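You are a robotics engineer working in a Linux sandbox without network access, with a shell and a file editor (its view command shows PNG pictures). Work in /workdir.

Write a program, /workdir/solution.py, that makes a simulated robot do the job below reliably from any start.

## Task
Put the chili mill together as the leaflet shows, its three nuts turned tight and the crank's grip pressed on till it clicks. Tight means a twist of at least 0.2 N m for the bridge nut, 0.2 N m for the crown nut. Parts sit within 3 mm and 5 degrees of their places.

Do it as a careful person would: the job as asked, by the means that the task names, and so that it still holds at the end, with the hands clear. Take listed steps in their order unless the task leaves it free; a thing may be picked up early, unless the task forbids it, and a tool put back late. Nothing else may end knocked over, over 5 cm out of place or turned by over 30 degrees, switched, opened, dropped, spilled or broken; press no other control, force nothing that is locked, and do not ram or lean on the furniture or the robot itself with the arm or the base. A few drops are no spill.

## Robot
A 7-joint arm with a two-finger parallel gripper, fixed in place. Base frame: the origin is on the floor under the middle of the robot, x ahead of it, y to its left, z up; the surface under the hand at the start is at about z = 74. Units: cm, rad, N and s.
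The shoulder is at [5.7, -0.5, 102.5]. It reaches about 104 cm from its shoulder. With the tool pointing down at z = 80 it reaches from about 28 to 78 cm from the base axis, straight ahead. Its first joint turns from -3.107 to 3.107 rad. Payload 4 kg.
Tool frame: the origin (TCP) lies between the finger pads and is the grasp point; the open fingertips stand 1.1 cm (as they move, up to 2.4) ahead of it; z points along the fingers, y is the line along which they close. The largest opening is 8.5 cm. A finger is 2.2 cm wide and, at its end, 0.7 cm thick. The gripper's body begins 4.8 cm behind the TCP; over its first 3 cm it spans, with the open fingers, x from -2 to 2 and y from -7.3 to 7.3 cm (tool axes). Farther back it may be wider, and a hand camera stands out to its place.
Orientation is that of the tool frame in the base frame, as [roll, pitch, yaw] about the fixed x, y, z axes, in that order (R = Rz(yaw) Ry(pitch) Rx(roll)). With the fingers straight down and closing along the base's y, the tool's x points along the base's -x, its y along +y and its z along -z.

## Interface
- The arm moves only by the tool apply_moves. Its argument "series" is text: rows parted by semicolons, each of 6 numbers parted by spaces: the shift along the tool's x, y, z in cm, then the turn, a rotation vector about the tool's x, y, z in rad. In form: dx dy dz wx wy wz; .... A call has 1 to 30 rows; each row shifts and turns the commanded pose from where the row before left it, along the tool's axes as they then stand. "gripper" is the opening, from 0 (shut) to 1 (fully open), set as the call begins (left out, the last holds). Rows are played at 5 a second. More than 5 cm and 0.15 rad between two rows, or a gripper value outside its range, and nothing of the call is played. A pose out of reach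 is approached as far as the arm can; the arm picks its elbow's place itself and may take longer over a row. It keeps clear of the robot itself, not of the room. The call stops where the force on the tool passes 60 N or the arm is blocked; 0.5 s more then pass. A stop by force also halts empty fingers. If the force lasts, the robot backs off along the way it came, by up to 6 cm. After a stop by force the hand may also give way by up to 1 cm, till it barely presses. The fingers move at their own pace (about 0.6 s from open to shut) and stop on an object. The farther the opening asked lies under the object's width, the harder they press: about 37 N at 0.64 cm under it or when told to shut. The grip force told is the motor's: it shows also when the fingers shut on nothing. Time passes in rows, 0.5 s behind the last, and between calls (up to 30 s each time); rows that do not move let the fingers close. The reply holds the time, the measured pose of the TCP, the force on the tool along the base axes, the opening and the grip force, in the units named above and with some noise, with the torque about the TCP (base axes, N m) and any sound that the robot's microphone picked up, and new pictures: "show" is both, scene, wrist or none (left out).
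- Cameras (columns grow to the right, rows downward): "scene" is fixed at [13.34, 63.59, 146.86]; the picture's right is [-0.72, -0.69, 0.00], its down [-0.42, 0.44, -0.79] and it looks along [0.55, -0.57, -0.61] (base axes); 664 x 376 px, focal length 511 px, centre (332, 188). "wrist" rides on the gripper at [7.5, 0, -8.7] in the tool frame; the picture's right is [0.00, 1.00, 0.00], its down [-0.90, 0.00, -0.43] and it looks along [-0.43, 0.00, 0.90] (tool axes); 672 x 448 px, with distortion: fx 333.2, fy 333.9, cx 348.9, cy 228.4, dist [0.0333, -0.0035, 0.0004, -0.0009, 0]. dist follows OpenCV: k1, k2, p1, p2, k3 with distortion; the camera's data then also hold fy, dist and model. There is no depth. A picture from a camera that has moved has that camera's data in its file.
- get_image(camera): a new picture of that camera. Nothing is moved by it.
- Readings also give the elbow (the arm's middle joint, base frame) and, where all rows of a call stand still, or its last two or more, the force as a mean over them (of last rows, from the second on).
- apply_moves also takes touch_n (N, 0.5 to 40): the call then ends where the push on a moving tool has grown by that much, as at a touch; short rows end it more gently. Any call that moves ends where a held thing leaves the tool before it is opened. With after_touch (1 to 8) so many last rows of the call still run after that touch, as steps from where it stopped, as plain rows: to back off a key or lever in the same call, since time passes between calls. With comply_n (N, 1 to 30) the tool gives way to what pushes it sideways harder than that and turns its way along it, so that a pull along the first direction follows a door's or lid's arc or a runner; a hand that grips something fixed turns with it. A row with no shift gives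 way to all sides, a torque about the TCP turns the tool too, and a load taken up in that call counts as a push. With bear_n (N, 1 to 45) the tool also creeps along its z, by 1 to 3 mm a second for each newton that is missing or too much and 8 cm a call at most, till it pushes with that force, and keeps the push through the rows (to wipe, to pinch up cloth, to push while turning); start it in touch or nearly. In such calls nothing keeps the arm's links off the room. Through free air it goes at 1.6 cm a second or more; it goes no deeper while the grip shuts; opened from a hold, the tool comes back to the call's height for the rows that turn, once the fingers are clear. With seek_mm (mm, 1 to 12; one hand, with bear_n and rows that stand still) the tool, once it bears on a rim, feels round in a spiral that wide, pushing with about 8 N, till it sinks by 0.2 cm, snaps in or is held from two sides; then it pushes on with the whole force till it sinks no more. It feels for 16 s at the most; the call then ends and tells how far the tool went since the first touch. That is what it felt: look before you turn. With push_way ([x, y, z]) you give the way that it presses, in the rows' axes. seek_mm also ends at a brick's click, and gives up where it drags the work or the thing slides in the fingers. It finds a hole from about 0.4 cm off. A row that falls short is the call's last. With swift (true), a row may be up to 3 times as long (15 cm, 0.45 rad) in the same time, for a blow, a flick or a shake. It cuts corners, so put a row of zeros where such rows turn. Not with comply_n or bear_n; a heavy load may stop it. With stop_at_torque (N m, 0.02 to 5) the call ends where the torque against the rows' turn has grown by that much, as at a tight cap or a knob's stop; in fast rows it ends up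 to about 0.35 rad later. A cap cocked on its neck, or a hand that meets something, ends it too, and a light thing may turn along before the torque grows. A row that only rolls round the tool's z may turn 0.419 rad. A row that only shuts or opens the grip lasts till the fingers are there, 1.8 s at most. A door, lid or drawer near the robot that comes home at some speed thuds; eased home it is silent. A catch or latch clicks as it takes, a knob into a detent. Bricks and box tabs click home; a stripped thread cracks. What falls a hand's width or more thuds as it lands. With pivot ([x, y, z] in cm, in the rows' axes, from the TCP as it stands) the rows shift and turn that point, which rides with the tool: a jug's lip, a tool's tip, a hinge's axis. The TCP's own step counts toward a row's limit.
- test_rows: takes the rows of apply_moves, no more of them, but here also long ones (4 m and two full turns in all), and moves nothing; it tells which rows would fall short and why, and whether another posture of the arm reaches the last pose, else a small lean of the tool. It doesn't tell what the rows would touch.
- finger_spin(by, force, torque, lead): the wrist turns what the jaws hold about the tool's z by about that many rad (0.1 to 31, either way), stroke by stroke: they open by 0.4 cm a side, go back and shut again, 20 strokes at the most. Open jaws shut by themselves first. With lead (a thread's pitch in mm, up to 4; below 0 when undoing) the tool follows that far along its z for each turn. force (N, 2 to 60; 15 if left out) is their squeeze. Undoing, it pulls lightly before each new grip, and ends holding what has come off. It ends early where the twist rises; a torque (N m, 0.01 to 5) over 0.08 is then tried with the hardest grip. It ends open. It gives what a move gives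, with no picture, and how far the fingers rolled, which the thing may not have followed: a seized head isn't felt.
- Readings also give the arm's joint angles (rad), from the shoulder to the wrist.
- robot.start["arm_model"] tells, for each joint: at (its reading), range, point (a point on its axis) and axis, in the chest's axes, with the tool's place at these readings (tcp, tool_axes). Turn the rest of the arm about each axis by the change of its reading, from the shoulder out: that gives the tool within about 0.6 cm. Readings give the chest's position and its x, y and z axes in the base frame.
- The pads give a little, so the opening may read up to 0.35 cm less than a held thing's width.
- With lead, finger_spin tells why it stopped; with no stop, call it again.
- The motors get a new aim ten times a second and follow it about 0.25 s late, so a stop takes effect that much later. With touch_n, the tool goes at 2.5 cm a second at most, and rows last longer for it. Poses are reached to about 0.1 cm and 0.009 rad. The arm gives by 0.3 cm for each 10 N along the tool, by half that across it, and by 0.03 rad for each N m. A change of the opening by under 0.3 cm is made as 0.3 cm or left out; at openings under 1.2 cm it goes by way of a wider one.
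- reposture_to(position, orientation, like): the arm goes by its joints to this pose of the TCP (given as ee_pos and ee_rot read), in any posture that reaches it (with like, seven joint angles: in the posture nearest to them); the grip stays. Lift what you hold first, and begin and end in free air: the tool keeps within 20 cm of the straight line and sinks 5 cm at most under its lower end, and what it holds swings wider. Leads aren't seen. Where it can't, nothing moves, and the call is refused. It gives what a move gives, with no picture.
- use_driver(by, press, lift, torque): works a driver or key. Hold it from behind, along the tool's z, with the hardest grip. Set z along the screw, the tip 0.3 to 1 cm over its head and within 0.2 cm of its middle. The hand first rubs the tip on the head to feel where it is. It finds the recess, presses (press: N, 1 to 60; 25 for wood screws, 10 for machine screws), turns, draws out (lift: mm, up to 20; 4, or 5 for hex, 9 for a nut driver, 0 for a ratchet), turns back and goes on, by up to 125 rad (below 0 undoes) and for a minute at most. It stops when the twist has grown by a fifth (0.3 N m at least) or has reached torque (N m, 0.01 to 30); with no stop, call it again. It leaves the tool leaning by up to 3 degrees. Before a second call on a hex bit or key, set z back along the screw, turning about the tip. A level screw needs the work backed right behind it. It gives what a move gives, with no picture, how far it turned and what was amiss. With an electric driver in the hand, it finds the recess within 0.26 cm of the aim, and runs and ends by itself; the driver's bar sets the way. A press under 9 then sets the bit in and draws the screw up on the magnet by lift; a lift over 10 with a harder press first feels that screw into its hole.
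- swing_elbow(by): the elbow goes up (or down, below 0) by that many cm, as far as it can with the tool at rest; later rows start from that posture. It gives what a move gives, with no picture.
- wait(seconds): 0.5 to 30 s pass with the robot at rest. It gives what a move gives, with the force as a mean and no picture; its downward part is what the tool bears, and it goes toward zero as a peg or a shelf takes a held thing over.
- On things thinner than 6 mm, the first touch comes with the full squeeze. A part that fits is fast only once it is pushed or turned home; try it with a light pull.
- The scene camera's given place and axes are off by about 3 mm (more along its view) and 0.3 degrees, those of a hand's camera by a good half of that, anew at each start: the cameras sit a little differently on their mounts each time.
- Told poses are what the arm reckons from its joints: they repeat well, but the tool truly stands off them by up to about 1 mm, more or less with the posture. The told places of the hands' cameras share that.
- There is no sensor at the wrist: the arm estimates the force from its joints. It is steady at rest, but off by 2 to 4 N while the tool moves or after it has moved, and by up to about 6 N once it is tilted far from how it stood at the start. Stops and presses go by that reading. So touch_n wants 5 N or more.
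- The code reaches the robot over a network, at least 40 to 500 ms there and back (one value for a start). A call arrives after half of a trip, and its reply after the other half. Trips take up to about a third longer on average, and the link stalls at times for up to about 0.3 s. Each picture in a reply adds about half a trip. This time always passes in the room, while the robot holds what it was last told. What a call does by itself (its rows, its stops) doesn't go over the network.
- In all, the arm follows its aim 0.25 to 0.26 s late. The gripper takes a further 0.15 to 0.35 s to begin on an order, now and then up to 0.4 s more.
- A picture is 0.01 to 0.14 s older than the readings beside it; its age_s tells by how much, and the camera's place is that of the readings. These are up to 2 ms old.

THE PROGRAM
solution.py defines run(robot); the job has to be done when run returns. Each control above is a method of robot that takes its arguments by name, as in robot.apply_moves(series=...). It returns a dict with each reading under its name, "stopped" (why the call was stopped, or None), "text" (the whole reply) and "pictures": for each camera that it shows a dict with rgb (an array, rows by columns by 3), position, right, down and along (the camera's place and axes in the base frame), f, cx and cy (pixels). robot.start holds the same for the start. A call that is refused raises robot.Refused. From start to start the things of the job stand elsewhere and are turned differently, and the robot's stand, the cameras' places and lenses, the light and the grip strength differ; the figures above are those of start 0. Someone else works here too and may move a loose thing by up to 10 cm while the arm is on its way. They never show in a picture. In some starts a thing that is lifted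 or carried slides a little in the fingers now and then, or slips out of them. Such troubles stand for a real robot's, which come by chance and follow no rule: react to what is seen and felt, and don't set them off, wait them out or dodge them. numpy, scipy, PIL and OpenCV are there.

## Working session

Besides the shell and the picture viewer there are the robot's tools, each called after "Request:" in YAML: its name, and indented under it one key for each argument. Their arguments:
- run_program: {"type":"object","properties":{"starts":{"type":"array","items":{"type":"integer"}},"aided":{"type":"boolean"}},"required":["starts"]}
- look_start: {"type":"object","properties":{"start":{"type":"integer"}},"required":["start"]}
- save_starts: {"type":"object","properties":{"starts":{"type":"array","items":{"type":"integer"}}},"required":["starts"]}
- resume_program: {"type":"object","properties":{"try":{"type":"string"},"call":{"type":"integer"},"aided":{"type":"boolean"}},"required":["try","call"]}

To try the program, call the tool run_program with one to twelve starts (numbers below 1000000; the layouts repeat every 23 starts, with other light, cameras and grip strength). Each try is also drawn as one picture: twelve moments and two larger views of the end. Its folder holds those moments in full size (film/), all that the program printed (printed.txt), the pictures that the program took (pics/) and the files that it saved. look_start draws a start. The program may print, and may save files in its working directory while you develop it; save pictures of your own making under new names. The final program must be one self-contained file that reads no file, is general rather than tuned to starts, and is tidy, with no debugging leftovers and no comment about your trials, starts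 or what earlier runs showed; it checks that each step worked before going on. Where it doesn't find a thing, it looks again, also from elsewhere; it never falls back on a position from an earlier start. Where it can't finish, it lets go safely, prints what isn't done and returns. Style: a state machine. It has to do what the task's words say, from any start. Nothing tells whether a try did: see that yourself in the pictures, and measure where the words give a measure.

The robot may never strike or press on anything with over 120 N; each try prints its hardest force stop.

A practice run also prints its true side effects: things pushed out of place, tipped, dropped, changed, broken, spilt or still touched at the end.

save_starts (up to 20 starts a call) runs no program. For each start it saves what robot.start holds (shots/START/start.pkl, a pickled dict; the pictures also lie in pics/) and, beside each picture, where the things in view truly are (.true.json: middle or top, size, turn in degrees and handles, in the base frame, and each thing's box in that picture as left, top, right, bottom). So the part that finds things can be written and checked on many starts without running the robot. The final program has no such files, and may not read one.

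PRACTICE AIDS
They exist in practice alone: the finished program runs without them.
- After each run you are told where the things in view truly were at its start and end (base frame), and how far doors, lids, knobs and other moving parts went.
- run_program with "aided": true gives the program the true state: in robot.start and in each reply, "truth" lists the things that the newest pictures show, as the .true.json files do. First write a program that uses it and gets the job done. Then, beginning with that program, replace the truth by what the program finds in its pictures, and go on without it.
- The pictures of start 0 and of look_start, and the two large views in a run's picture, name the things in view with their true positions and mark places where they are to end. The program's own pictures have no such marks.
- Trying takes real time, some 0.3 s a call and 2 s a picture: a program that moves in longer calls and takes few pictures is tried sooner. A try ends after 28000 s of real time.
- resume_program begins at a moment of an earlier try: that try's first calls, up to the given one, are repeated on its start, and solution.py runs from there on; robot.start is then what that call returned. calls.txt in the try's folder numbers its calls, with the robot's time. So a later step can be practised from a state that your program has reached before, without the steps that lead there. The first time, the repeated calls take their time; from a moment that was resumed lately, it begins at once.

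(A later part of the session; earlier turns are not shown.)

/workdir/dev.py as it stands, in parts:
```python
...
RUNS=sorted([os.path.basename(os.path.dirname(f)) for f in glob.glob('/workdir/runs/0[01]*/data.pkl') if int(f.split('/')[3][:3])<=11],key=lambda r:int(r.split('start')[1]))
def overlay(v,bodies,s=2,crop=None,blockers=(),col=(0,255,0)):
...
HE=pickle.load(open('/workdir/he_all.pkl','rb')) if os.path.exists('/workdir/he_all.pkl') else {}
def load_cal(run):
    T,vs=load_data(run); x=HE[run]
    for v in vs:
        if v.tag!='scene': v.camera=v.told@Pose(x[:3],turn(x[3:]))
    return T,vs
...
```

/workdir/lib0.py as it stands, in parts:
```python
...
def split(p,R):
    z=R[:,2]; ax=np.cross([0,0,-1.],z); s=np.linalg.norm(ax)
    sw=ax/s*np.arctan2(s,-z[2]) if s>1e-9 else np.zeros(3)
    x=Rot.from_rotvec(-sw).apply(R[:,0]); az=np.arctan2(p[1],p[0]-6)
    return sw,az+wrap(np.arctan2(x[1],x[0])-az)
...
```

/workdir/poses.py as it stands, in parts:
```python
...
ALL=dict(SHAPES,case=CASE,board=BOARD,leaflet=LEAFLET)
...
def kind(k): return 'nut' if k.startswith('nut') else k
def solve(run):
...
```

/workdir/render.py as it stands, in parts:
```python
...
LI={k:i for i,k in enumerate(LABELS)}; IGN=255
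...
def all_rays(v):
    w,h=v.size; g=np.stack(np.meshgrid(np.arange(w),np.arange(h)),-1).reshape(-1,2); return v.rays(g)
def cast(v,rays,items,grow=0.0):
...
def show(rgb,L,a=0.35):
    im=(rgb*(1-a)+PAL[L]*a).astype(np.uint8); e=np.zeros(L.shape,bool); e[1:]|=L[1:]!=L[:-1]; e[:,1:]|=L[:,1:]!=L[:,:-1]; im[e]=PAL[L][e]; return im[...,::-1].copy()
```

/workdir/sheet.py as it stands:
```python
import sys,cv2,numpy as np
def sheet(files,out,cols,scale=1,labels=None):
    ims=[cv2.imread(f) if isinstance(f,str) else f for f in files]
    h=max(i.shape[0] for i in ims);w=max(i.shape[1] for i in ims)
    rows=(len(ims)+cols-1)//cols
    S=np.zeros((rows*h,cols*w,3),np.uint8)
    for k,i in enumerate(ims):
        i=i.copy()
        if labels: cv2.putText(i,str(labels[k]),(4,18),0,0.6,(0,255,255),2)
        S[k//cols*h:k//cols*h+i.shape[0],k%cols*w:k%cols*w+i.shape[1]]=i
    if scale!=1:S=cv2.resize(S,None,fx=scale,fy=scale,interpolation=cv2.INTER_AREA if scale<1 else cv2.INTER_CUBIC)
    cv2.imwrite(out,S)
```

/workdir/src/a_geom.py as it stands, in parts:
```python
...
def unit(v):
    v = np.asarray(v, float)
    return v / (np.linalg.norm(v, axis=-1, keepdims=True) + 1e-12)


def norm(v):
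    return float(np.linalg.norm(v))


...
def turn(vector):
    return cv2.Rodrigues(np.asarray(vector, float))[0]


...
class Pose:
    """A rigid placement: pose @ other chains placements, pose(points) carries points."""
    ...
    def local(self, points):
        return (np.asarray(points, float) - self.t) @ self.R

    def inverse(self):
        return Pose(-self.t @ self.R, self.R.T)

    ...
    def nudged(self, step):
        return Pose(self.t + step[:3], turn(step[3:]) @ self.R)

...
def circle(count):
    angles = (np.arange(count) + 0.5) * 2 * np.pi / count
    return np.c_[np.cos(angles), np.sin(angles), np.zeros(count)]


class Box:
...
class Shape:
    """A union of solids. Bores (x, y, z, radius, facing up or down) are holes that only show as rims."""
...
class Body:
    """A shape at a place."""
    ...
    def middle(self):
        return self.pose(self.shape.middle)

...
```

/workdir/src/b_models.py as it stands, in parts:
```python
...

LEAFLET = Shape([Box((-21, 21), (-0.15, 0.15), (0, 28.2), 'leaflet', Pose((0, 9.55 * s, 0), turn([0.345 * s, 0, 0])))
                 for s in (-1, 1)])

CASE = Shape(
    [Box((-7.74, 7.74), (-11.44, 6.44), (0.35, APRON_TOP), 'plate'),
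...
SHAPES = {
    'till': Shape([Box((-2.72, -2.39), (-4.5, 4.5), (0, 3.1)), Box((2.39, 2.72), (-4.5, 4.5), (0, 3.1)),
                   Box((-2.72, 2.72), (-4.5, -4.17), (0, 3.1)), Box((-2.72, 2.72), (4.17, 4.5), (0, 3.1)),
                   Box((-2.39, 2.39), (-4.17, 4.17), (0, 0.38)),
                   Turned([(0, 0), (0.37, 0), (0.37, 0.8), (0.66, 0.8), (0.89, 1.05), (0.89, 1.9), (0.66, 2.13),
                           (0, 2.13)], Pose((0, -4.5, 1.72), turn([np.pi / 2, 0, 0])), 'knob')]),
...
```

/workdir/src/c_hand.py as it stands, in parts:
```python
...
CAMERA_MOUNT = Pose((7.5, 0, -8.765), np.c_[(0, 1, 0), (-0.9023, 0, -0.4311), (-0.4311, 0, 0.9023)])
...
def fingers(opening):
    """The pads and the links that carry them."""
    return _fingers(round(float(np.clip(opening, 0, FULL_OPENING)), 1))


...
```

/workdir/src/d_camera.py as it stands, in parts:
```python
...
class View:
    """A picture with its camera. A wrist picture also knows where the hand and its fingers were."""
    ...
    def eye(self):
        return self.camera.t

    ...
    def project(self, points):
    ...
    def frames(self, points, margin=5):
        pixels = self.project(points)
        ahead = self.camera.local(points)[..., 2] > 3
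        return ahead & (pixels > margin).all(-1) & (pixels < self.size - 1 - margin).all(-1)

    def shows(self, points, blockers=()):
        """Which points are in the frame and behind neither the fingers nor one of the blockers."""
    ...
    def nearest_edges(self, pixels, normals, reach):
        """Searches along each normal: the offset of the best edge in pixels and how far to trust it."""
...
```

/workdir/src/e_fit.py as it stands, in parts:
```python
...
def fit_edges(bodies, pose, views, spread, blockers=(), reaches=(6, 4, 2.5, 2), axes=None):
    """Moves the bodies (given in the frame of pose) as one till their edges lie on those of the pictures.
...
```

```bash
cd /workdir; cat > labels.py <<'EOF'
from poses import *
_s=pickle.load(open('shots/0/start.pkl','rb')); AM=_s['arm_model']; CH=np.array(_s['chest position'])
def fk(q):
    P=Pose(CH); pts=[]
    for a,p,ax,at in zip(q,AM['point'],AM['axis'],AM['at']):
        pts.append(P(p)); R=turn(np.array(ax)*(a-at)); P=P@Pose(np.array(p)-R@np.array(p),R)
    return pts,P(AM['tcp'])
def capsules(v,q):
    pts,tcp=fk(q); chain=[np.array([5.7,0,70.]),pts[1],pts[3],pts[5],tcp]; w,h=v.size; inner=np.zeros((h,w),np.uint8); outer=inner.copy()
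    for n,(a,b) in enumerate(zip(chain,chain[1:])):
        for s in np.linspace(0,1,30):
            p=a+s*(b-a); z=v.camera.local(p)[2]
            if z<10: continue
            u=tuple(v.project(p).astype(int)); hand=n==3 and s>0.35
            cv2.circle(outer,u,int(v.focal[0]*(11 if hand else 7.5)/z),1,-1)
            if not(n==3 and s>0.75): cv2.circle(inner,u,int(v.focal[0]*2.5/z),1,-1)
    return inner>0,outer>0
def label(v,poses,q=None,refine=True):
    items=[(kind(k),Body(ALL[kind(k)],p)) for k,p in poses.items()]
    if v.tool is None:
        big=[b for k,b in items if k in('board','case','hopper','bridge','till','ring')]; c=Pose(poses['board'].t)
        p,sc=fit_edges([Body(b.shape,c.inverse()@b.pose) for b in big],c,[v],[.5,.5,.5,.004,.004,.004],reaches=(8,5,3,2)); v.camera=c@p.inverse()@v.camera
    elif refine:
        new=[]
        for k,b in items:
            if k not in('leaflet',) and v.frames(b.pose(b.shape.corners)).any():
                p,sc=fit_edges([Body(b.shape,Pose())],b.pose,[v],[.03 if k!='grip' else .08]*2+[.02,0,0,0],[o for n,o in items if o is not b and n not in('board','leaflet')],reaches=(3,2)); b=Body(b.shape,p)
            new.append((k,b))
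        items=new
    rays=all_rays(v); L,Z=cast(v,rays,items)
    if 'leaflet' in poses:
        L2,Z2=cast(v,rays,[('leaflet',Body(Shape([Box((-20.9,20.9),(-y,y),(0,26.5*(1-y/9.65))) for y in np.linspace(.3,9.4,14)]),poses['leaflet']))]); L[Z2<Z]=LI['leaflet']
    k3=lambda n:cv2.getStructuringElement(cv2.MORPH_ELLIPSE,(2*n+1,2*n+1))
    if v.tool is None:
        inner,outer=capsules(v,q); L[outer&(L!=0)]=IGN; L[inner]=0
    else:
        pads,links=fingers(v.opening)
        _,Zp=cast(v,rays,[('other',Body(pads,v.tool))]); _,Zl=cast(v,rays,[('other',Body(links,v.tool))])
        mp=(Zp<Z+0.1).astype(np.uint8); ml=(Zl<Z).astype(np.uint8)
        L[((cv2.dilate(mp,k3(2))|cv2.dilate(ml,k3(12)))>0)&(L!=0)]=IGN; L[(cv2.erode(mp,k3(2))|cv2.erode(ml|mp,k3(14)))>0]=0
    return L
def unpack(d): return {k:Pose(*p) for k,p in d.items()}
if __name__=='__main__':
    os.makedirs('train',exist_ok=True)
    for r in RUNS[int(sys.argv[1])::2]:
        T,vs=load_cal(r); P=pickle.load(open(f'runs/{r}/poses.pkl','rb')); D=pickle.load(open(f'runs/{r}/data.pkl','rb'))['D']; out=[]
        for v,p,e in zip(vs,P,D): out.append((cv2.imencode('.png',v.rgb)[1],cv2.imencode('.png',label(v,unpack(p),e['q']))[1],v.tag))
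        n=int(r.split('start')[1])
        for m in (n,n+23,n+46):
            if os.path.exists(f'shots/{m}/start.pkl'):
                s=pickle.load(open(f'shots/{m}/start.pkl','rb')); v=View(s['pictures']['scene'])
                out.append((cv2.imencode('.png',v.rgb)[1],cv2.imencode('.png',label(v,unpack(P[0]),s['joint angles']))[1],'scene'))
                v=View(s['pictures']['wrist'],8.5)
                if m==n: v.camera=v.told@Pose(HE[r][:3],turn(HE[r][3:]))
                out.append((cv2.imencode('.png',v.rgb)[1],cv2.imencode('.png',label(v,unpack(P[0])))[1],'start'))
        pickle.dump(out,open(f'train/{r}.pkl','wb')); print(r,len(out),flush=True)
EOF
cat > showlab.py <<'EOF'
from render import *
d=pickle.load(open(f'train/{sys.argv[1]}.pkl','rb')); idx=eval(sys.argv[2])
sheet([show(cv2.imdecode(d[i][0],-1),cv2.imdecode(d[i][1],-1)) for i in idx],'v/s.png',3)
EOF
export OPENBLAS_NUM_THREADS=1; time (python labels.py 0 > v/p0.txt 2>&1 & python labels.py 1 > v/p1.txt 2>&1; wait); tail -n 3 v/p0.txt v/p1.txt; python showlab.py 010_start2 "[1,4,6,8,10,12,14,18,-2]"
```

```text
==> v/p0.txt <==
011_start18 29
011_start20 29
011_start22 29

==> v/p1.txt <==
011_start17 27
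011_start19 29
011_start21 30
real	2m18.997s
user	4m22.781s
sys	0m1.206s
```

View /workdir/v/s.png

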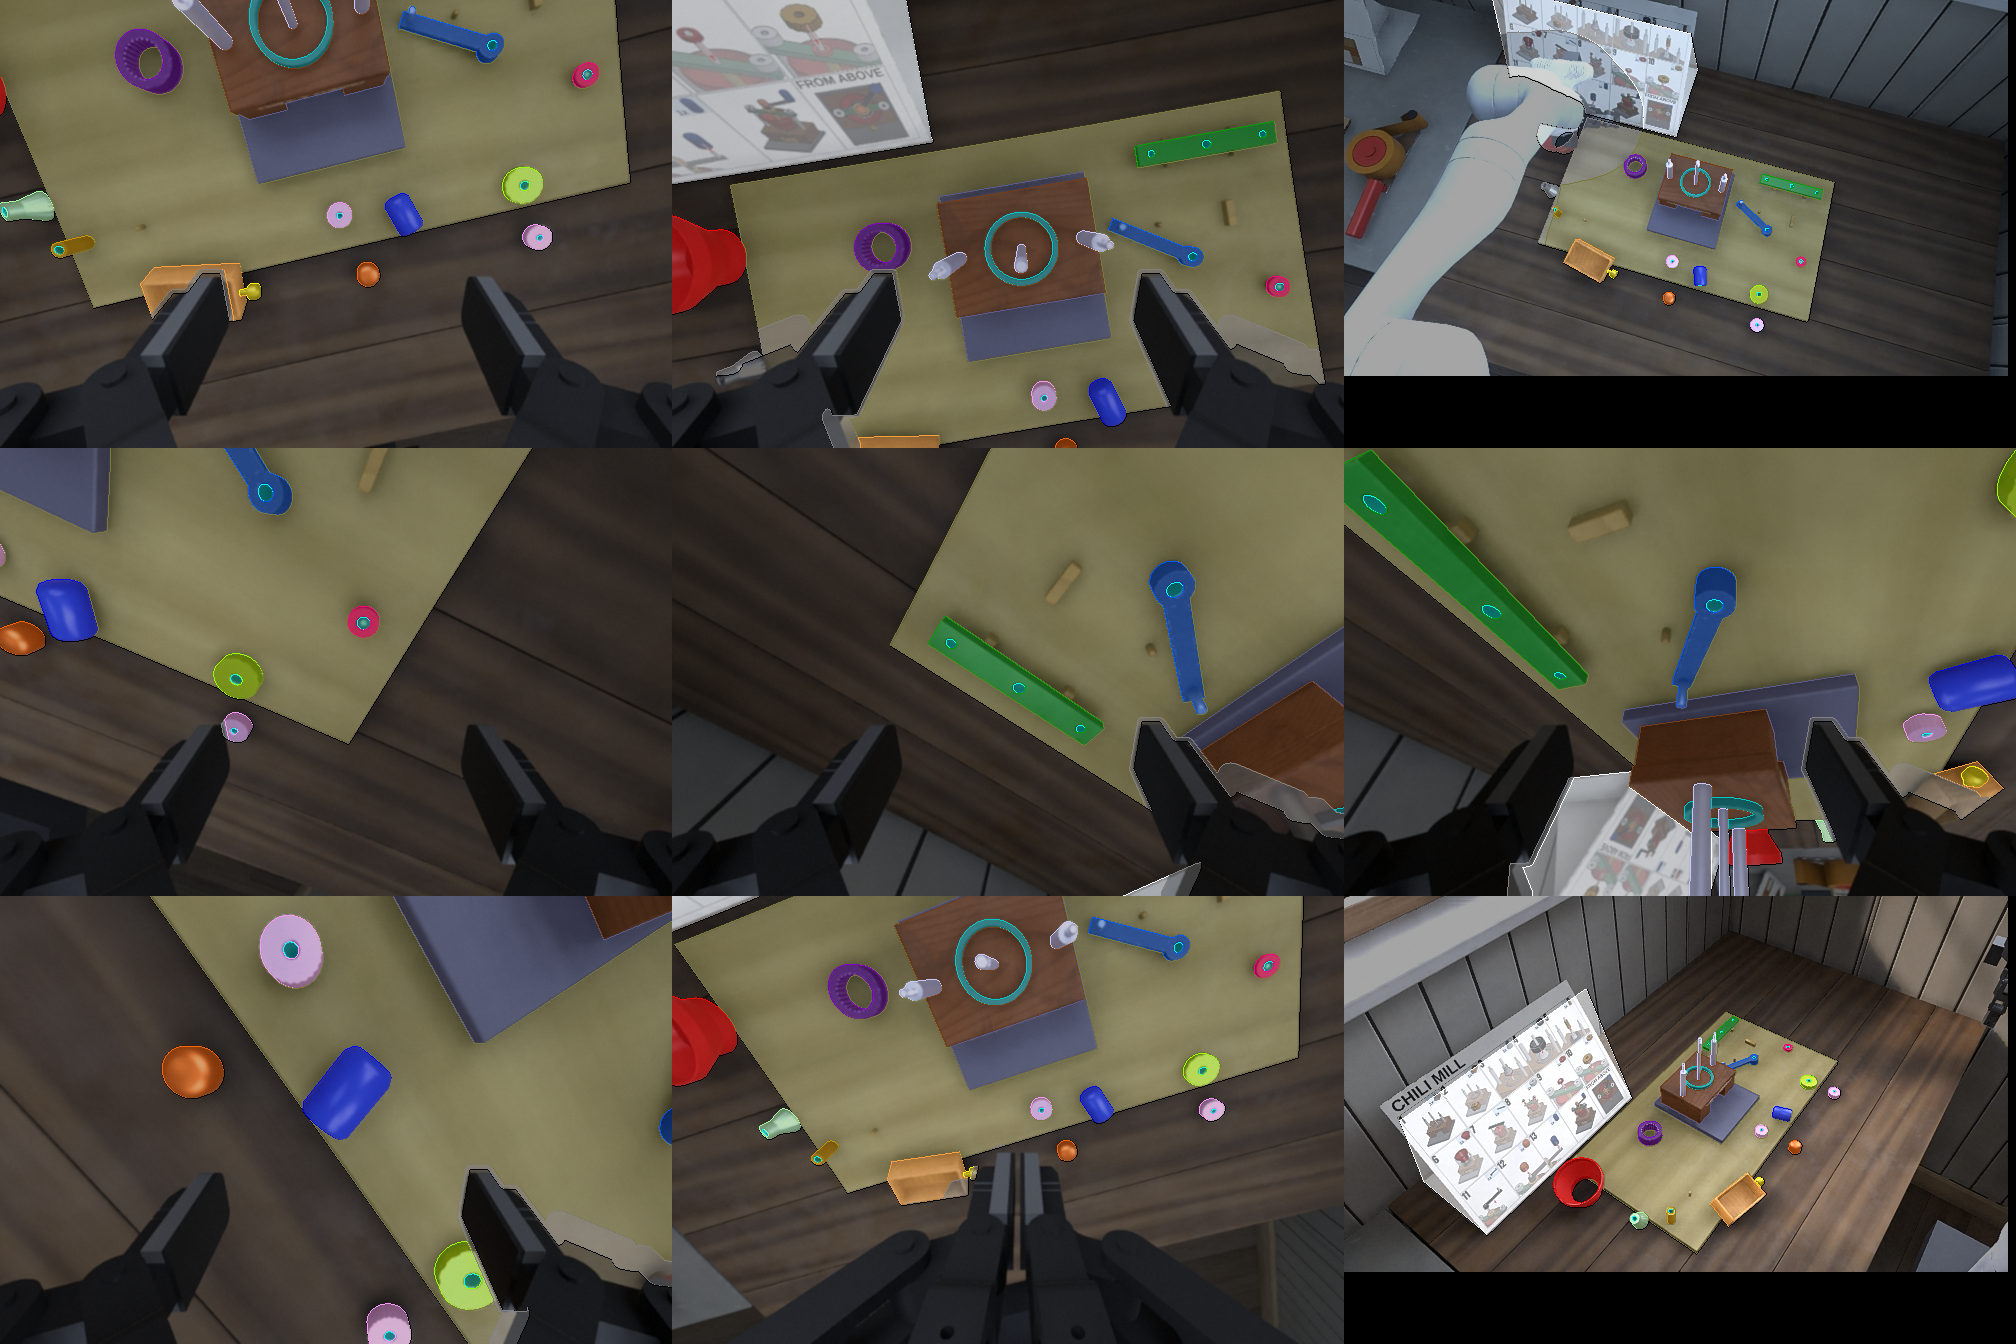

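```bash
cd /workdir; python - <<'EOF'
s=open('src/b_models.py').read()
a=s.index('LEAFLET = Shape'); b=s.index('CASE = Shape')
s=s[:a]+'''LEAFLET = Shape([Box((-21, 21), (-0.15, 0.15), (0, length), 'leaflet', Pose((0, foot, 0), turn([lean, 0, 0])))
                 for foot, length, lean in ((-9.55, 29.7, -0.468), (9.55, 27.1, 0.213))])

'''+s[b:]
open('src/b_models.py','w').write(s)
s=open('labels.py').read()
s=s.replace("Box((-20.9,20.9),(-y,y),(0,26.5*(1-y/9.65))) for y in np.linspace(.3,9.4,14)","Box((-20.9,20.9),(-9.55+13.4*f,9.55-5.7*f),(0,26.5*f)) for f in np.linspace(.03,.97,20)")
open('labels.py','w').write(s)
EOF
cat > t1.py <<'EOF'
from labels import *
ims=[]
for n in (2,5,7,12,14,25):
    s=pickle.load(open(f'shots/{n}/start.pkl','rb')); v=View(s['pictures']['scene']); P=unpack(pickle.load(open(f'runs/{RUNS[n%23]}/poses.pkl','rb'))[0])
    ims.append(overlay(v,[Body(LEAFLET,P['leaflet'])],crop=320))
for r in RUNS:
    T,vs=load_cal(r); P=pickle.load(open(f'runs/{r}/poses.pkl','rb')); best=None
    for v,p in zip(vs,P):
        b=Body(SHAPES['grip'],Pose(*p['grip']))
        if v.tag=='scene' or not v.shows(b.middle[None])[0]: continue
        sc=abs(unit(v.eye-b.middle)@b.pose.axis)-0.01*norm(v.eye-b.middle)
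        if best is None or sc>best[0]: best=sc,v,b
    ims.append(overlay(best[1],[best[2]],crop=240))
sheet(ims,'v/s.png',6,0.8)
EOF
python t1.py
```

```text
(no output)
```

View /workdir/v/s.png

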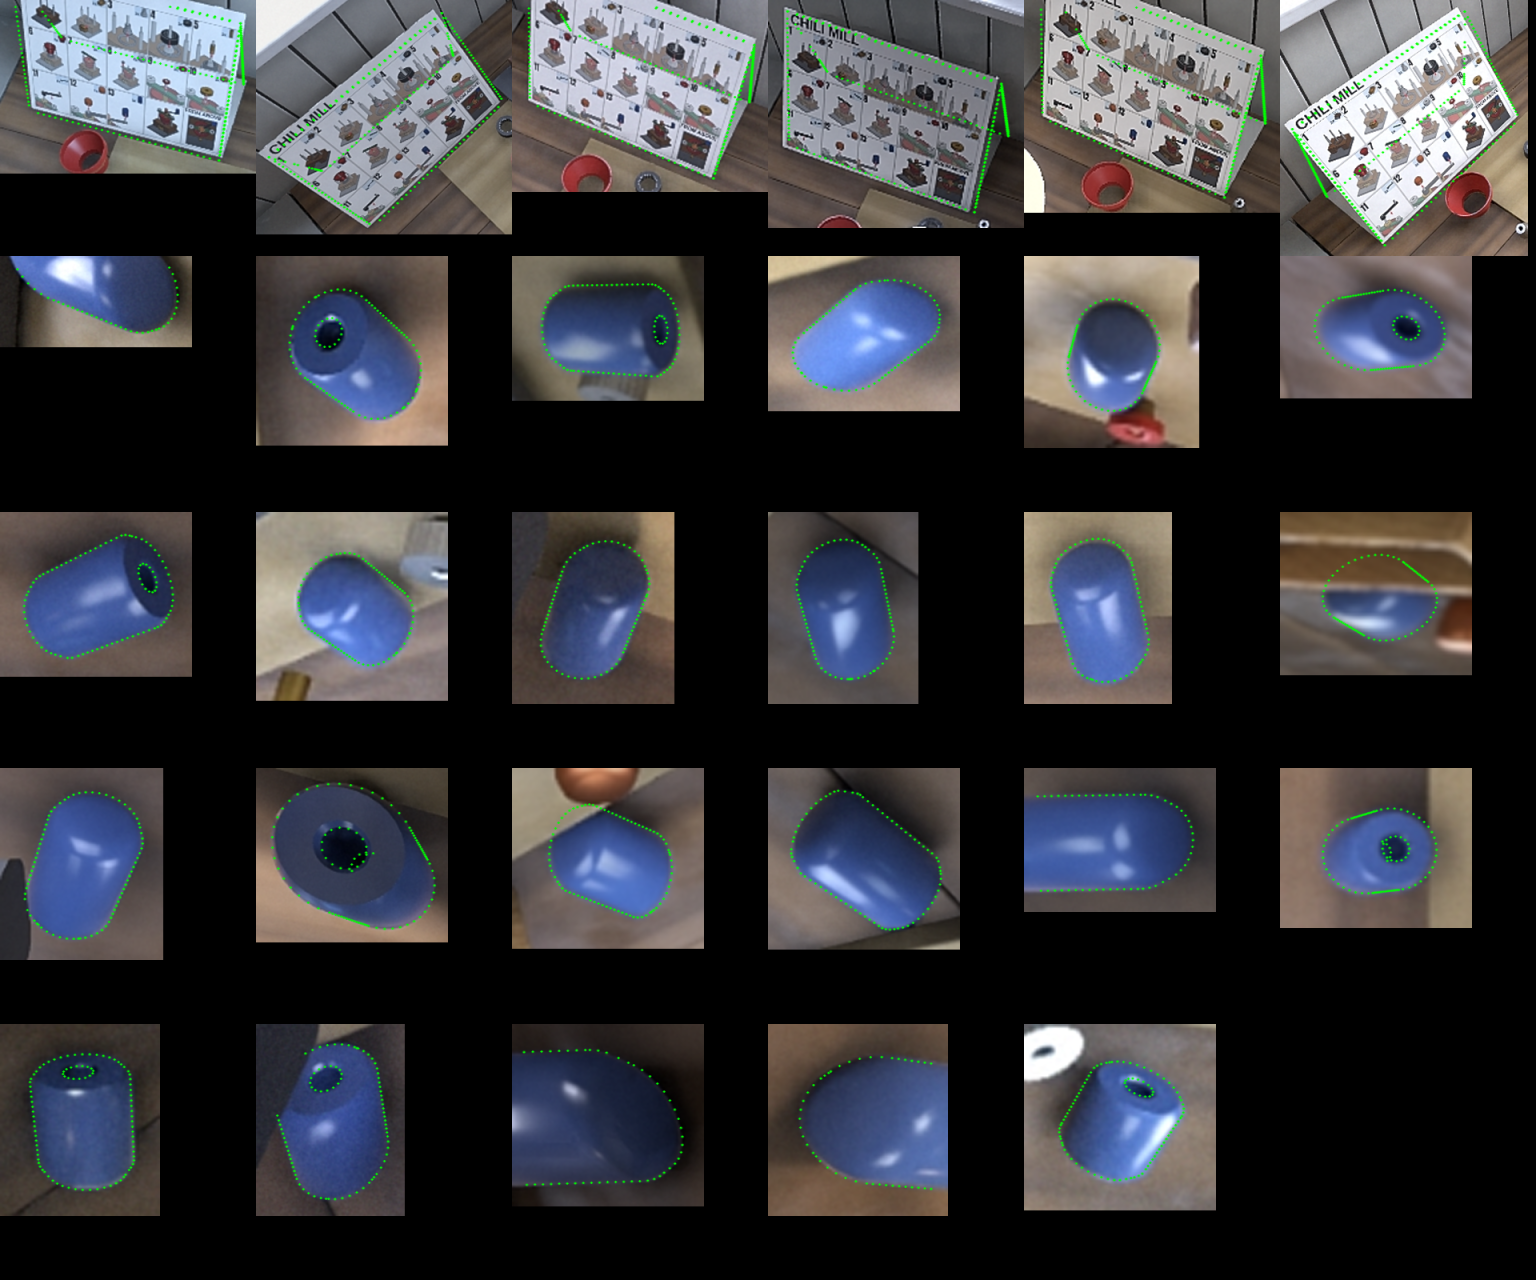

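```bash
cd /workdir; python - <<'EOF'
s=open('labels.py').read()
s=s.replace("    if v.tool is None:\n        inner","    lf=(L==LI['leaflet']).astype(np.uint8); n=5 if v.tool is None else 8\n    L[(cv2.dilate(lf,k3(n))>0)&(cv2.erode(lf,k3(2))==0)&((L==0)|(lf>0))]=IGN\n    if v.tool is None:\n        inner")
open('labels.py','w').write(s)
EOF
export OPENBLAS_NUM_THREADS=1; (python labels.py 0 > v/p0.txt 2>&1 & python labels.py 1 > v/p1.txt 2>&1; wait); tail -n 1 v/p0.txt v/p1.txt
lscpu | grep -E "Model name|Flags" | cut -c1-1500 | tr ' ' '\n' | grep -E "avx|fma|Intel|AMD|Xeon|EPYC" | tr '\n' ' '
python - <<'EOF'
import numpy as np,time
from scipy.linalg.blas import sgemm
for N,ci,co in ((4356,16,16),(4356*4,16,16),(1156*4,24,24),(324*16,32,32),(4096,144,16)):
    X=np.random.rand(N+200,ci).astype('f');W=np.random.rand(9,ci,co).astype('f');O=np.zeros((N,co),'f')
    t=time.time()
    for i in range(100):
        for k in range(9): sgemm(1.,W[k].T,X[k:k+N].T,1.,O.T,overwrite_c=1)
    dt=time.time()-t; print(N,ci,co,2*900*N*ci*co/dt/1e9)
    G=np.zeros((ci,co),'f'); t=time.time()
    for i in range(100):
        for k in range(9): G=X[k:k+N].T@O
    dt=time.time()-t; print('  wgrad',2*900*N*ci*co/dt/1e9)
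EOF
```

```text
==> v/p0.txt <==
011_start22 29

==> v/p1.txt <==
011_start21 30
4356 16 16 98.65470123062644
  wgrad 43.890307496229255
17424 16 16 106.35650603214701
  wgrad 41.82250087489605
4624 24 24 97.18414892808785
  wgrad 53.919009276231385
5184 32 32 140.7565802766692
  wgrad 65.16299828046631
4096 144 16 113.22993833773782
  wgrad 67.02201239995598bash: lscpu: command not found
```

```bash
cd /workdir; cat > train.py <<'EOF'
"usage: train.py out.npz steps lr [init.npz]"
import numpy as np,cv2,pickle,glob,sys,time,os
from scipy.linalg.blas import sgemm
cv2.setNumThreads(1); rng=np.random.default_rng(); f32=np.float32
NC=21; S=160; B=10
SPEC=[(12,20),(20,28),(28,28),(28,32),(32,32),(32,32),(32,32),(32,28),(28,20),(20,20)]
def offs(w): return [(i-1)*w+(j-1) for i in range(3) for j in range(3)]
def border(Y): Y[:,0]=0;Y[:,-1]=0;Y[:,:,0]=0;Y[:,:,-1]=0; return Y
def conv(X,W,b=None):
    n,h,w,c=X.shape; Y=np.empty((n,h,w,W.shape[2]),f32); Y[:]=0 if b is None else b
    x=X.reshape(-1,c); y=Y.reshape(-1,W.shape[2]); m=w+1; O=offs(w)
    for a in range(m,len(x)-m,4096):
        e=min(a+4096,len(x)-m)
        for k,o in enumerate(O): sgemm(1.,W[k].T,x[a+o:e+o].T,1.,y[a:e].T,overwrite_c=1)
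    return border(Y)
def wgrad(X,D):
    n,h,w,c=X.shape; x=X.reshape(-1,c); d=D.reshape(-1,D.shape[3]); m=w+1; G=np.zeros((9,c,d.shape[1]),f32); O=offs(w)
    for a in range(m,len(x)-m,1024):
        e=min(a+1024,len(x)-m)
        for k,o in enumerate(O): G[k]+=x[a+o:e+o].T@d[a:e]
    return G,np.ones(len(d),f32)@d
def pool(X,k=0.25):
    n,h,w,c=X.shape; Y=np.zeros((n,h//2+1,w//2+1,c),f32); I=X[:,1:-1,1:-1]; t=I[:,::2]+I[:,1::2]; Y[:,1:-1,1:-1]=(t[:,:,::2]+t[:,:,1::2])*f32(k); return Y
def upadd(X,Z,k=1):
    Y=Z.copy(); I=X[:,1:-1,1:-1]*f32(k)
    for i in (1,2):
        for j in (1,2): Y[:,i:-1:2,j:-1:2]+=I
    return Y
def forward(P,X):
    I=[];A=[]
    def c(x):
        i=len(I); I.append(x); y=conv(x,P[2*i],P[2*i+1]); np.maximum(y,0,out=y); A.append(y); return y
    e1=c(X); e2=c(c(pool(e1))); e3=c(c(pool(e2))); e4=c(c(pool(e3)))
    d=c(upadd(c(upadd(c(upadd(e4,e3)),e2)),e1))
    return d.reshape(-1,d.shape[3])@P[20]+P[21],I,A
def backward(P,I,A,dl):
    G=[None]*22; G[20]=A[9].reshape(len(dl),-1).T@dl; G[21]=np.ones(len(dl),f32)@dl
    def b(i,d):
        d*=A[i]>0; G[2*i],G[2*i+1]=wgrad(I[i],d)
        if i: return conv(d,np.ascontiguousarray(P[2*i][::-1].transpose(0,2,1)))
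    s1=b(9,(dl@P[20].T).reshape(A[9].shape)); s2=b(8,pool(s1,1)); s3=b(7,pool(s2,1))
    d=b(5,b(6,pool(s3,1))); d=b(3,b(4,upadd(d,s3,.25))); d=b(1,b(2,upadd(d,s2,.25))); b(0,upadd(d,s1,.25))
    return G
def prep(rgb,mean):
    x=(np.log(rgb+f32(12))-f32(np.log(mean+12)))*f32(1.6); h,w=x.shape[:2]
    return x.reshape(h//2,2,w//2,2,3).transpose(0,2,1,3,4).reshape(h//2,w//2,12)
def load(files):
    items=[]
    for f in files: items+=pickle.load(open(f,'rb'))
    name=f'/tmp/train{os.getpid()}.bin'; M=np.memmap(name,np.uint8,'w+',shape=(len(items),448,672,4)); os.unlink(name); D=[]; spots=[[] for _ in range(NC)]
    for i,(a,b,tag) in enumerate(items):
        a=cv2.imdecode(a,-1); b=cv2.imdecode(b,-1); a=a[:448,:672]; b=b[:448,:672]; h,w=b.shape; M[i,:h,:w,:3]=a; M[i,:h,:w,3]=b; D.append((np.asarray(M[i,:h,:w]),float(a.mean()),tag))
        sub=b[::2,::2]
        for c in np.unique(sub):
            if c<NC:
                y,x=np.nonzero(sub==c)
                if len(y)>3:
                    for k in rng.integers(len(y),size=int(np.clip(len(y)**.5/4,1,8))): spots[c].append((i,2*x[k],2*y[k]))
    return D,spots
CP=np.array([5,1.5,1.5,1,1,1,1.5,1.2,.7,2,1.5,1.5,1,1,2,1,1.2,2,1.2,1.5,1.]); CP/=CP.sum()
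def crop(D,spots,c,jit=50):
    i,x,y=spots[c][rng.integers(len(spots[c]))]; im,mean,tag=D[i]
    s=np.exp(rng.normal(0.03,0.2)); a=rng.uniform(0,2*np.pi) if rng.random()<.5 else rng.normal(0,.1)
    A=s*np.array([[np.cos(a),-np.sin(a)],[np.sin(a),np.cos(a)]])@np.diag([rng.choice([-1,1]),1])
    M=np.c_[A,S/2+rng.uniform(-jit,jit,2)-A@[x,y]]
    w=cv2.warpAffine(im,M,(S,S),flags=cv2.INTER_LINEAR,borderMode=cv2.BORDER_REFLECT); n=cv2.warpAffine(im,M,(S,S),flags=cv2.INTER_NEAREST,borderMode=cv2.BORDER_REFLECT)
    return w[...,:3].astype(f32),n[...,3].copy(),mean
def sample(D,spots):
    x,l,mean=crop(D,spots,rng.choice(NC,p=CP))
    while rng.random()<0.25:
        c=rng.integers(9,20); x2,l2,m2=crop(D,spots,c,60); m=(l2==c).astype(np.uint8)
        m|=(l2==20)&(cv2.dilate(m,np.ones((13,13),np.uint8))>0)
        al=cv2.GaussianBlur(m.astype(f32),(0,0),0.7)[...,None]; x=x*(1-al)+x2*al*f32((mean/m2)**.7); l[m>0]=l2[m>0]
    g=np.exp(rng.normal(0,.05,3)+rng.normal(0,.15)).astype(f32)
    if rng.random()<.25:
        f=cv2.resize(rng.normal(0,1,(4,4)).astype(f32),(S,S),interpolation=cv2.INTER_CUBIC); f=np.clip(f*f32(rng.uniform(1,8)),0,1)[...,None]
        x=x*np.exp(f*(f32(rng.uniform(-.6,.7))*np.array([1.1,1,.85],f32)))
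    e=np.exp(rng.normal(0,.2)); x=x*(g*f32(e)); mean*=e
    if rng.random()<.4: x=f32(mean)*(x/f32(mean))**f32(np.exp(rng.normal(0,.12)))
    if rng.random()<.3: gr=x.mean(2,keepdims=True); x=gr+(x-gr)*f32(rng.uniform(.75,1.25))
    x=np.clip(x,0,255)
    r=rng.random()
    if r<.3: x=cv2.GaussianBlur(x,(0,0),rng.uniform(.4,1.3))
    elif r<.5: x=x+(x-cv2.GaussianBlur(x,(0,0),1.0))*f32(rng.uniform(0,1.2))
    if rng.random()<.6: x=x+NOISE[rng.integers(64):,rng.integers(64):][:S,:S]*f32(rng.uniform(0,5))
    return prep(np.clip(x,0,255),mean),l[rng.integers(2)::2,rng.integers(2)::2]
NOISE=rng.normal(0,1,(S+64,S+64,3)).astype(f32)
CW=np.zeros(256,f32); CW[:NC]=1.5; CW[:3]=1; CW[3:5]=1; CW[20]=2.5
if __name__=='__main__':
    out,steps,lr=sys.argv[1],int(sys.argv[2]),float(sys.argv[3])
    D,spots=load(sorted(glob.glob('train/*.pkl'))); print(len(D),flush=True)
    P=[]
    for a,b in SPEC: P+=[rng.normal(0,(1.6/(9*a))**.5,(9,a,b)).astype(f32),np.zeros(b,f32)]
    P+=[rng.normal(0,.05,(20,NC)).astype(f32),np.zeros(NC,f32)]
    if len(sys.argv)>4: z=np.load(sys.argv[4]); P=[z[f'arr_{i}'] for i in range(22)]
    m=[0*p for p in P]; v=[0*p for p in P]; t0=time.time(); conf=np.zeros((NC,NC)); tot=[]; gn=None
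    for t in range(1,steps+1):
        X=np.zeros((B,S//2+2,S//2+2,12),f32); L=np.full((B,S//2+2,S//2+2),255,np.uint8)
        for k in range(B): X[k,1:-1,1:-1],L[k,1:-1,1:-1]=sample(D,spots)
        z,I,A=forward(P,X); L=L.ravel(); w=CW[L]; lab=np.minimum(L,NC-1); ar=np.arange(len(L))
        zt=np.ascontiguousarray(z.T); zt-=zt.max(0); np.maximum(zt,-25,out=zt); np.exp(zt,out=zt); zt/=zt.sum(0)
        tot.append(float(-(np.log(zt[lab,ar])*w).sum()/w.sum()))
        if t%10==0: k=w>0; np.add.at(conf,(lab[k],zt.argmax(0)[k]),1)
        zt[lab,ar]-=1; zt*=w/f32(len(L)); G=backward(P,I,A,np.ascontiguousarray(zt.T))
        n=np.sqrt(sum(float((g*g).sum()) for g in G)); gn=n if gn is None else .98*gn+.02*min(n,2*gn); sc=min(1,1.3*gn/n)
        r=lr*min(t/200,1)*min(1,max(0.01,(1-t/steps)/0.7))
        for p,g,a,b in zip(P,G,m,v):
            g=g*f32(sc); a*=f32(.9); a+=f32(.1)*g; b*=f32(.995); b+=f32(.005)*g*g+f32(1e-20)
            p-=f32(r*np.sqrt(1-.995**t)/(1-.9**t))*a/(np.sqrt(b)+f32(1e-8))
            if p.ndim>1: p*=f32(1-0.02*r)
        if t%500==0:
            iou=np.diag(conf)/(conf.sum(0)+conf.sum(1)-np.diag(conf)+1)
            print(t,round(time.time()-t0),round(np.mean(tot),4),(100*iou).astype(int).tolist(),flush=True); tot=[]; conf[:]=0; np.savez(out,*P)
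EOF
export OPENBLAS_NUM_THREADS=1; nohup python train.py net1.npz 30000 0.002 > train1.log 2>&1 &
sleep 150; cat train1.log; free -m; df -h /tmp | tail -1
```

```text
680
500 37 1.5652 [39, 48, 19, 2, 0, 0, 0, 4, 0, 0, 0, 1, 42, 29, 4, 0, 12, 0, 3, 38, 3]
1000 81 1.1684 [47, 57, 28, 13, 13, 3, 0, 18, 0, 0, 0, 22, 70, 67, 9, 0, 21, 0, 24, 63, 18]
1500 129 1.0602 [47, 60, 25, 25, 29, 7, 0, 19, 0, 3, 3, 15, 73, 58, 16, 0, 33, 0, 37, 74, 24]
               total        used        free      shared  buff/cache   available
Mem:            3987         657        2163          13        1401        3329
Swap:              0           0           0
/dev/vda        252G  3.2G   78G   4% /
```

```bash
cd /workdir; python - <<'EOF'
s=open('train.py').read()
s=s.replace("""            p-=f32(r*np.sqrt""","""            if p.ndim==3:
                u=(a*f32(.9)+g*f32(.1)).reshape(-1,p.shape[2]).astype(float); ev,V=np.linalg.eigh(u.T@u); u=u@(V/np.sqrt(ev+1e-6*ev[-1]+1e-20))@V.T
                p-=f32(8*r)*u.reshape(p.shape).astype(f32); p*=f32(1-0.1*r); continue
            p-=f32(r*np.sqrt""")
open('train.py','w').write(s)
EOF
export OPENBLAS_NUM_THREADS=1; nohup python train.py net2.npz 30000 0.002 > train2.log 2>&1 &
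sleep 200; cat train1.log train2.log
```

```text
680
500 37 1.5652 [39, 48, 19, 2, 0, 0, 0, 4, 0, 0, 0, 1, 42, 29, 4, 0, 12, 0, 3, 38, 3]
1000 81 1.1684 [47, 57, 28, 13, 13, 3, 0, 18, 0, 0, 0, 22, 70, 67, 9, 0, 21, 0, 24, 63, 18]
1500 129 1.0602 [47, 60, 25, 25, 29, 7, 0, 19, 0, 3, 3, 15, 73, 58, 16, 0, 33, 0, 37, 74, 24]
2000 175 0.9561 [55, 65, 34, 31, 33, 19, 3, 16, 0, 5, 9, 13, 73, 64, 20, 3, 34, 2, 51, 71, 33]
2500 221 0.8772 [61, 69, 40, 33, 43, 29, 5, 24, 0, 8, 11, 21, 80, 74, 30, 13, 37, 5, 49, 77, 36]
3000 267 0.83 [64, 70, 44, 31, 42, 37, 5, 27, 0, 9, 13, 21, 77, 70, 27, 24, 30, 9, 54, 79, 35]
3500 313 0.7894 [65, 72, 38, 38, 41, 30, 7, 27, 0, 12, 20, 20, 83, 67, 24, 29, 31, 10, 57, 71, 40]
680
500 44 1.4641 [40, 53, 20, 10, 11, 3, 0, 20, 0, 1, 5, 8, 52, 33, 14, 2, 18, 3, 4, 54, 18]
1000 91 0.865 [64, 70, 36, 29, 41, 30, 2, 43, 0, 5, 14, 15, 71, 71, 32, 29, 33, 9, 45, 65, 38]
1500 138 0.7173 [68, 76, 42, 39, 49, 30, 7, 43, 1, 12, 16, 24, 84, 69, 26, 42, 45, 17, 60, 73, 37]
2000 184 0.6863 [70, 78, 56, 41, 58, 37, 11, 52, 2, 14, 32, 23, 84, 77, 29, 44, 50, 11, 66, 74, 43]
```

```bash
cd /workdir; pkill -f "net1.npz"; cat > t1.py <<'EOF'
from dev import *
ims=[]
for r in (RUNS[0],RUNS[16]):
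    T,vs=load_cal(r); W=[v for v in vs if v.tag!='scene' and v.opening>8.4]
    print([round(v.opening,2) for v in W])
    v=W[0]; v.rgb=(255*(np.mean([a.rgb for a in W],0)/255)**0.7).astype(np.uint8); tool=v.tool; v.tool=None
    B=[Body(Shape([Box((-1.1,1.1),(s*4.25,s*4.97),(1.1-3.75,1.1))]),tool) for s in (-1,1)]
    ims+=[overlay(v,[b],crop=700) for b in B]
sheet(ims,'v/s.png',4,0.9)
EOF
OPENBLAS_NUM_THREADS=1 python t1.py; tail -n 2 train2.log
```

```text
[8.51, 8.51, 8.51, 8.51, 8.51, 8.51, 8.51, 8.51, 8.47, 8.51, 8.51, 8.51, 8.51, 8.51, 8.51, 8.51, 8.51, 8.51, 8.51, 8.51, 8.51, 8.51, 8.51]
[8.53, 8.53, 8.53, 8.53, 8.53, 8.53, 8.53, 8.53, 8.53, 8.53, 8.53, 8.53, 8.53, 8.53, 8.53, 8.53, 8.53, 8.53, 8.53]
3000 280 0.6273 [75, 82, 63, 50, 59, 44, 14, 57, 0, 17, 39, 18, 82, 75, 33, 53, 45, 14, 67, 84, 43]
3500 327 0.6048 [75, 81, 49, 51, 58, 42, 16, 55, 1, 16, 31, 32, 81, 75, 33, 41, 47, 19, 65, 78, 44]
```

View /workdir/v/s.png

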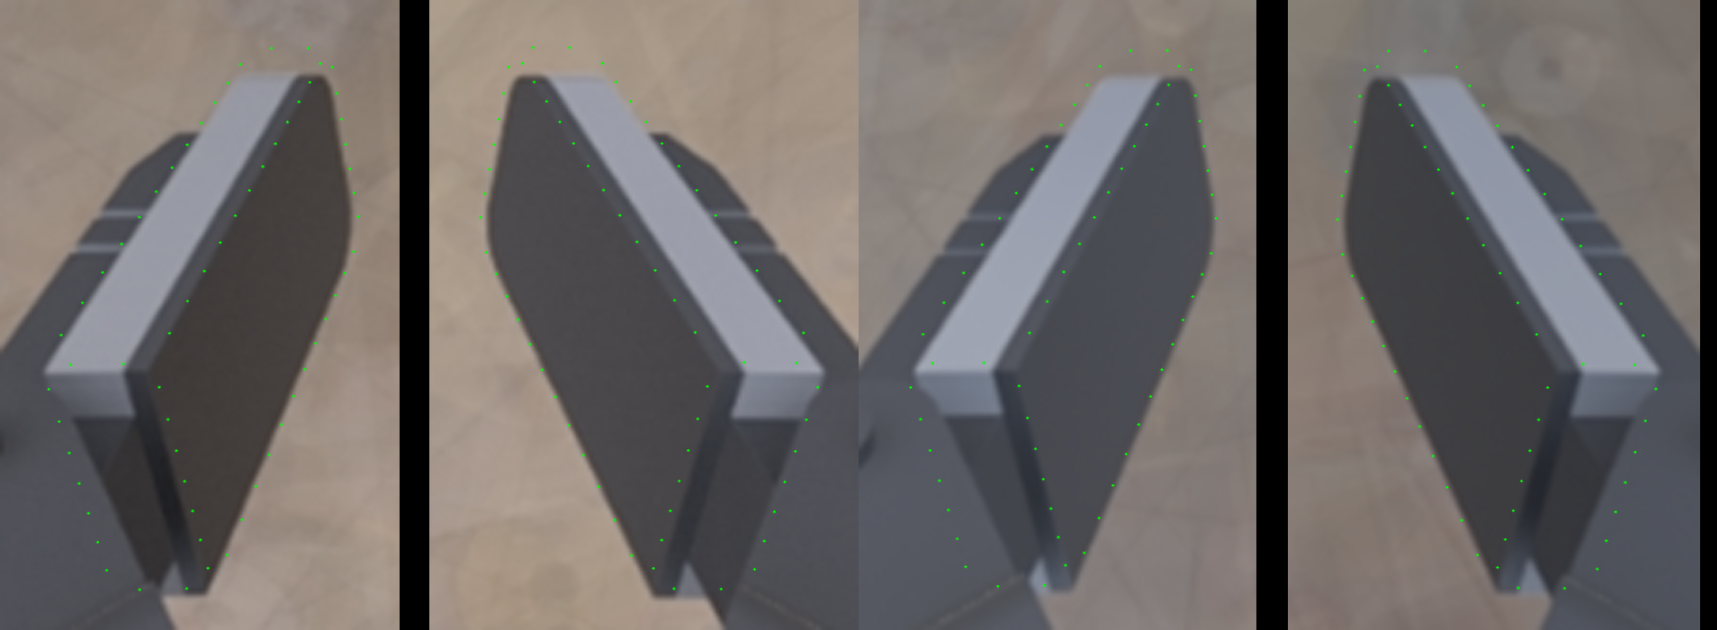

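```bash
cd /workdir; cat > t1.py <<'EOF'
from dev import *
import copy
L=[[(1.1,5.0,-2.4),(1.1,5.0,0.2)],[(1.1,4.42,-2.4),(1.1,4.42,0.2)],[(-1.1,4.28,-2.4),(-1.1,4.28,0.2)],[(-0.4,4.28,1.1),(0.4,4.28,1.1)],[(1.1,4.55,-2.68),(1.1,4.9,-2.68)],[(0.9,4.35,1.0),(0.9,4.8,1.0)],[(-1.1,4.33,-2.68),(-1.1,4.45,-2.68)]]
L=np.array(L); free=[1,1,1,1,2,2,2]; N=[14,14,14,5,4,4,2]
V=[]
for r in RUNS:
    T,vs=load_cal(r); W=[v for v in vs if v.tag!='scene' and v.opening>8.4][:7]
    v=W[0]; v.rgb=np.mean([a.rgb for a in W],0); v.opening=np.median([a.opening for a in W]); v.camera=v.tool.inverse()@v.camera; v.tool=None; V.append(v)
def pts(L):
    P=[];Tn=[];I=[]
    for i,(a,b) in enumerate(L):
        for s in (1,-1):
            f=np.array([1,s,1]); P.append(np.linspace(a,b,N[i])*f); Tn.append(np.tile(unit(b-a)*f,(N[i],1))); I+=[i]*N[i]
    return np.concatenate(P),np.concatenate(Tn),np.array(I)
def meas(v,P,Tn,reach,cam=None):
    px=v.project(P); n=unit(v.project(P+.01*Tn)-px)[:,::-1]*(1,-1); sl=np.stack([((v.project(P+.01*e)-px)*n).sum(1)/.01 for e in np.eye(3)],1)
    return (*v.nearest_edges(px,n,reach),sl)
for it,reach in enumerate((4,3,2,2)):
    P,Tn,I=pts(L); E=[];TR=[]
    for v in V:
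        o,t,sl=meas(v,P,Tn,reach); k=np.array(free)[I]; E.append(o/(sl[np.arange(len(I)),k]*np.where(k==1,np.sign(P[:,1]),1))); TR.append(t)
    E=np.array(E);TR=np.array(TR)
    for i in range(len(L)):
        e=E[:,I==i][TR[:,I==i]>.3]; L[i,:,free[i]]+=np.median(e)
        if it==3: print(i,L[i].round(3).tolist(),'sd',e.std().round(3),'trust',TR[:,I==i].mean().round(2))
P,Tn,I=pts(L); errs=[]
for r,v in zip(RUNS,V):
    true=v.camera; v.camera=CAMERA_MOUNT; x=np.zeros(6); K=np.diag(1/np.array([.2,.2,.2,.003,.003,.003])**2)
    # coarse: best translation on a grid
    g=np.stack(np.meshgrid(*[np.arange(-.6,.61,.06)]*3),-1).reshape(-1,3); px=v.project(P); n=unit(v.project(P+.01*Tn)-px)[:,::-1]*(1,-1)
    q=v.project(P+g[:,None]).astype(np.float32); n=n.astype(np.float32)
    sc=np.minimum(np.linalg.norm(cv2.remap(v.tones,q+n,None,1)-cv2.remap(v.tones,q-n,None,1),axis=2),.3).mean(1); x[:3]=g[sc.argmax()]
    for reach in (3,2,2):
        p=Pose().nudged(x); o,t,sl=meas(v,p(P),Tn,reach); J=np.c_[sl,np.cross(P,sl)]; w=t/(1+(o/.7)**2); x=x+np.linalg.solve(J.T@(J*w[:,None])+K,J.T@(w*o)-K@x)
    cam=Pose().nudged(x).inverse()@CAMERA_MOUNT; e=[cam(true.local(p))-p for p in ([0,0,2.],[0,0,10.])]; errs.append(np.r_[e[0],e[1]])
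    print(r,round(v.opening,2),(CAMERA_MOUNT(true.local([0,0,2.]))-[0,0,2]).round(2),errs[-1].round(2),np.abs(o).mean().round(2))
print(np.std(errs,0),np.mean(errs,0))
EOF
OPENBLAS_NUM_THREADS=1 python t1.py; tail -n 2 train2.log
```

```text
0 [[1.1, 4.919, -2.4], [1.1, 4.919, 0.2]] sd 0.023 trust 1.0
1 [[1.1, 4.398, -2.4], [1.1, 4.398, 0.2]] sd 0.023 trust 1.0
2 [[-1.1, 4.262, -2.4], [-1.1, 4.262, 0.2]] sd 0.02 trust 1.0
3 [[-0.4, 4.29, 1.1], [0.4, 4.29, 1.1]] sd 0.02 trust 0.98
4 [[1.1, 4.55, -2.709], [1.1, 4.9, -2.709]] sd 0.032 trust 0.91
5 [[0.9, 4.35, 0.976], [0.9, 4.8, 0.976]] sd 0.052 trust 0.96
6 [[-1.1, 4.33, -2.692], [-1.1, 4.45, -2.692]] sd 0.031 trust 0.91
010_start0 8.51 [-0.04  0.24  0.11] [-0.    0.    0.02  0.   -0.01  0.02] 0.13
009_start1 8.53 [-0.07 -0.03  0.08] [ 0.02  0.01 -0.02  0.   -0.01 -0.02] 0.16
010_start2 8.53 [ 0.11 -0.15  0.01] [-0.   -0.01 -0.01 -0.01 -0.   -0.01] 0.19
010_start3 8.51 [-0.12 -0.16  0.  ] [-0.01  0.01 -0.04  0.    0.01 -0.04] 0.35
010_start4 8.51 [-0.09 -0.07  0.24] [-0.01 -0.02  0.    0.   -0.02 -0.  ] 0.14
010_start5 8.53 [ 0.04  0.09 -0.01] [0.01 0.02 0.03 0.03 0.01 0.03] 0.37
010_start6 8.53 [ 0.06 -0.12 -0.04] [-0.01 -0.01 -0.01 -0.01 -0.01 -0.01] 0.11
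010_start7 8.51 [ 0.18 -0.   -0.02] [ 0.01 -0.02  0.03  0.01 -0.03  0.03] 0.15
009_start8 8.52 [ 0.22 -0.04 -0.13] [0.   0.02 0.   0.02 0.01 0.  ] 0.11
010_start9 8.51 [-0.01 -0.1  -0.22] [-0.03 -0.    0.02 -0.02 -0.01  0.02] 0.11
010_start10 8.51 [ 0.   -0.05 -0.2 ] [-0.01  0.    0.01 -0.    0.    0.01] 0.16
010_start11 8.53 [0.03 0.02 0.2 ] [ 0.01 -0.01  0.05  0.01 -0.02  0.05] 0.27
010_start12 8.52 [ 0.3   0.07 -0.19] [-0.01 -0.02 -0.03  0.01 -0.   -0.03] 0.18
010_start13 8.52 [ 0.24 -0.05 -0.09] [ 0.    0.01  0.04 -0.02  0.    0.04] 0.13
011_start14 8.52 [0.03 0.23 0.07] [ 0.03 -0.01 -0.02  0.02 -0.01 -0.02] 0.11
011_start15 8.52 [-0.21 -0.05  0.3 ] [ 0.   -0.01  0.03  0.01 -0.01  0.03] 0.08
011_start16 8.53 [-0.34  0.11  0.37] [ 0.02 -0.02 -0.01  0.01 -0.03 -0.01] 0.1
011_start17 8.52 [ 0.05  0.1  -0.09] [ 0.03 -0.01  0.05  0.02 -0.    0.05] 0.11
011_start18 8.51 [-0.04 -0.13  0.02] [-0.03  0.02  0.03 -0.02 -0.    0.03] 0.14
011_start19 8.52 [ 0.16 -0.11 -0.23] [ 0.03 -0.02 -0.01  0.03 -0.01 -0.01] 0.19
011_start20 8.51 [-0.34 -0.09  0.28] [-0.02  0.01 -0.03 -0.03  0.   -0.03] 0.14
011_start21 8.53 [-0.   -0.38  0.02] [ 0.    0.03 -0.    0.03  0.03 -0.  ] 0.2
011_start22 8.52 [0.09 0.08 0.12] [-0.02 -0.02 -0.04 -0.02 -0.01 -0.04] 0.1
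[0.018 0.015 0.027 0.017 0.013 0.027] [ 0.001 -0.002  0.004  0.003 -0.005  0.004]
4000 374 0.5911 [75, 80, 65, 50, 61, 45, 14, 52, 3, 16, 41, 25, 84, 81, 40, 61, 49, 18, 66, 84, 44]
4500 422 0.583 [75, 81, 63, 56, 60, 41, 15, 54, 2, 26, 43, 18, 82, 71, 42, 47, 51, 23, 69, 78, 45]
```

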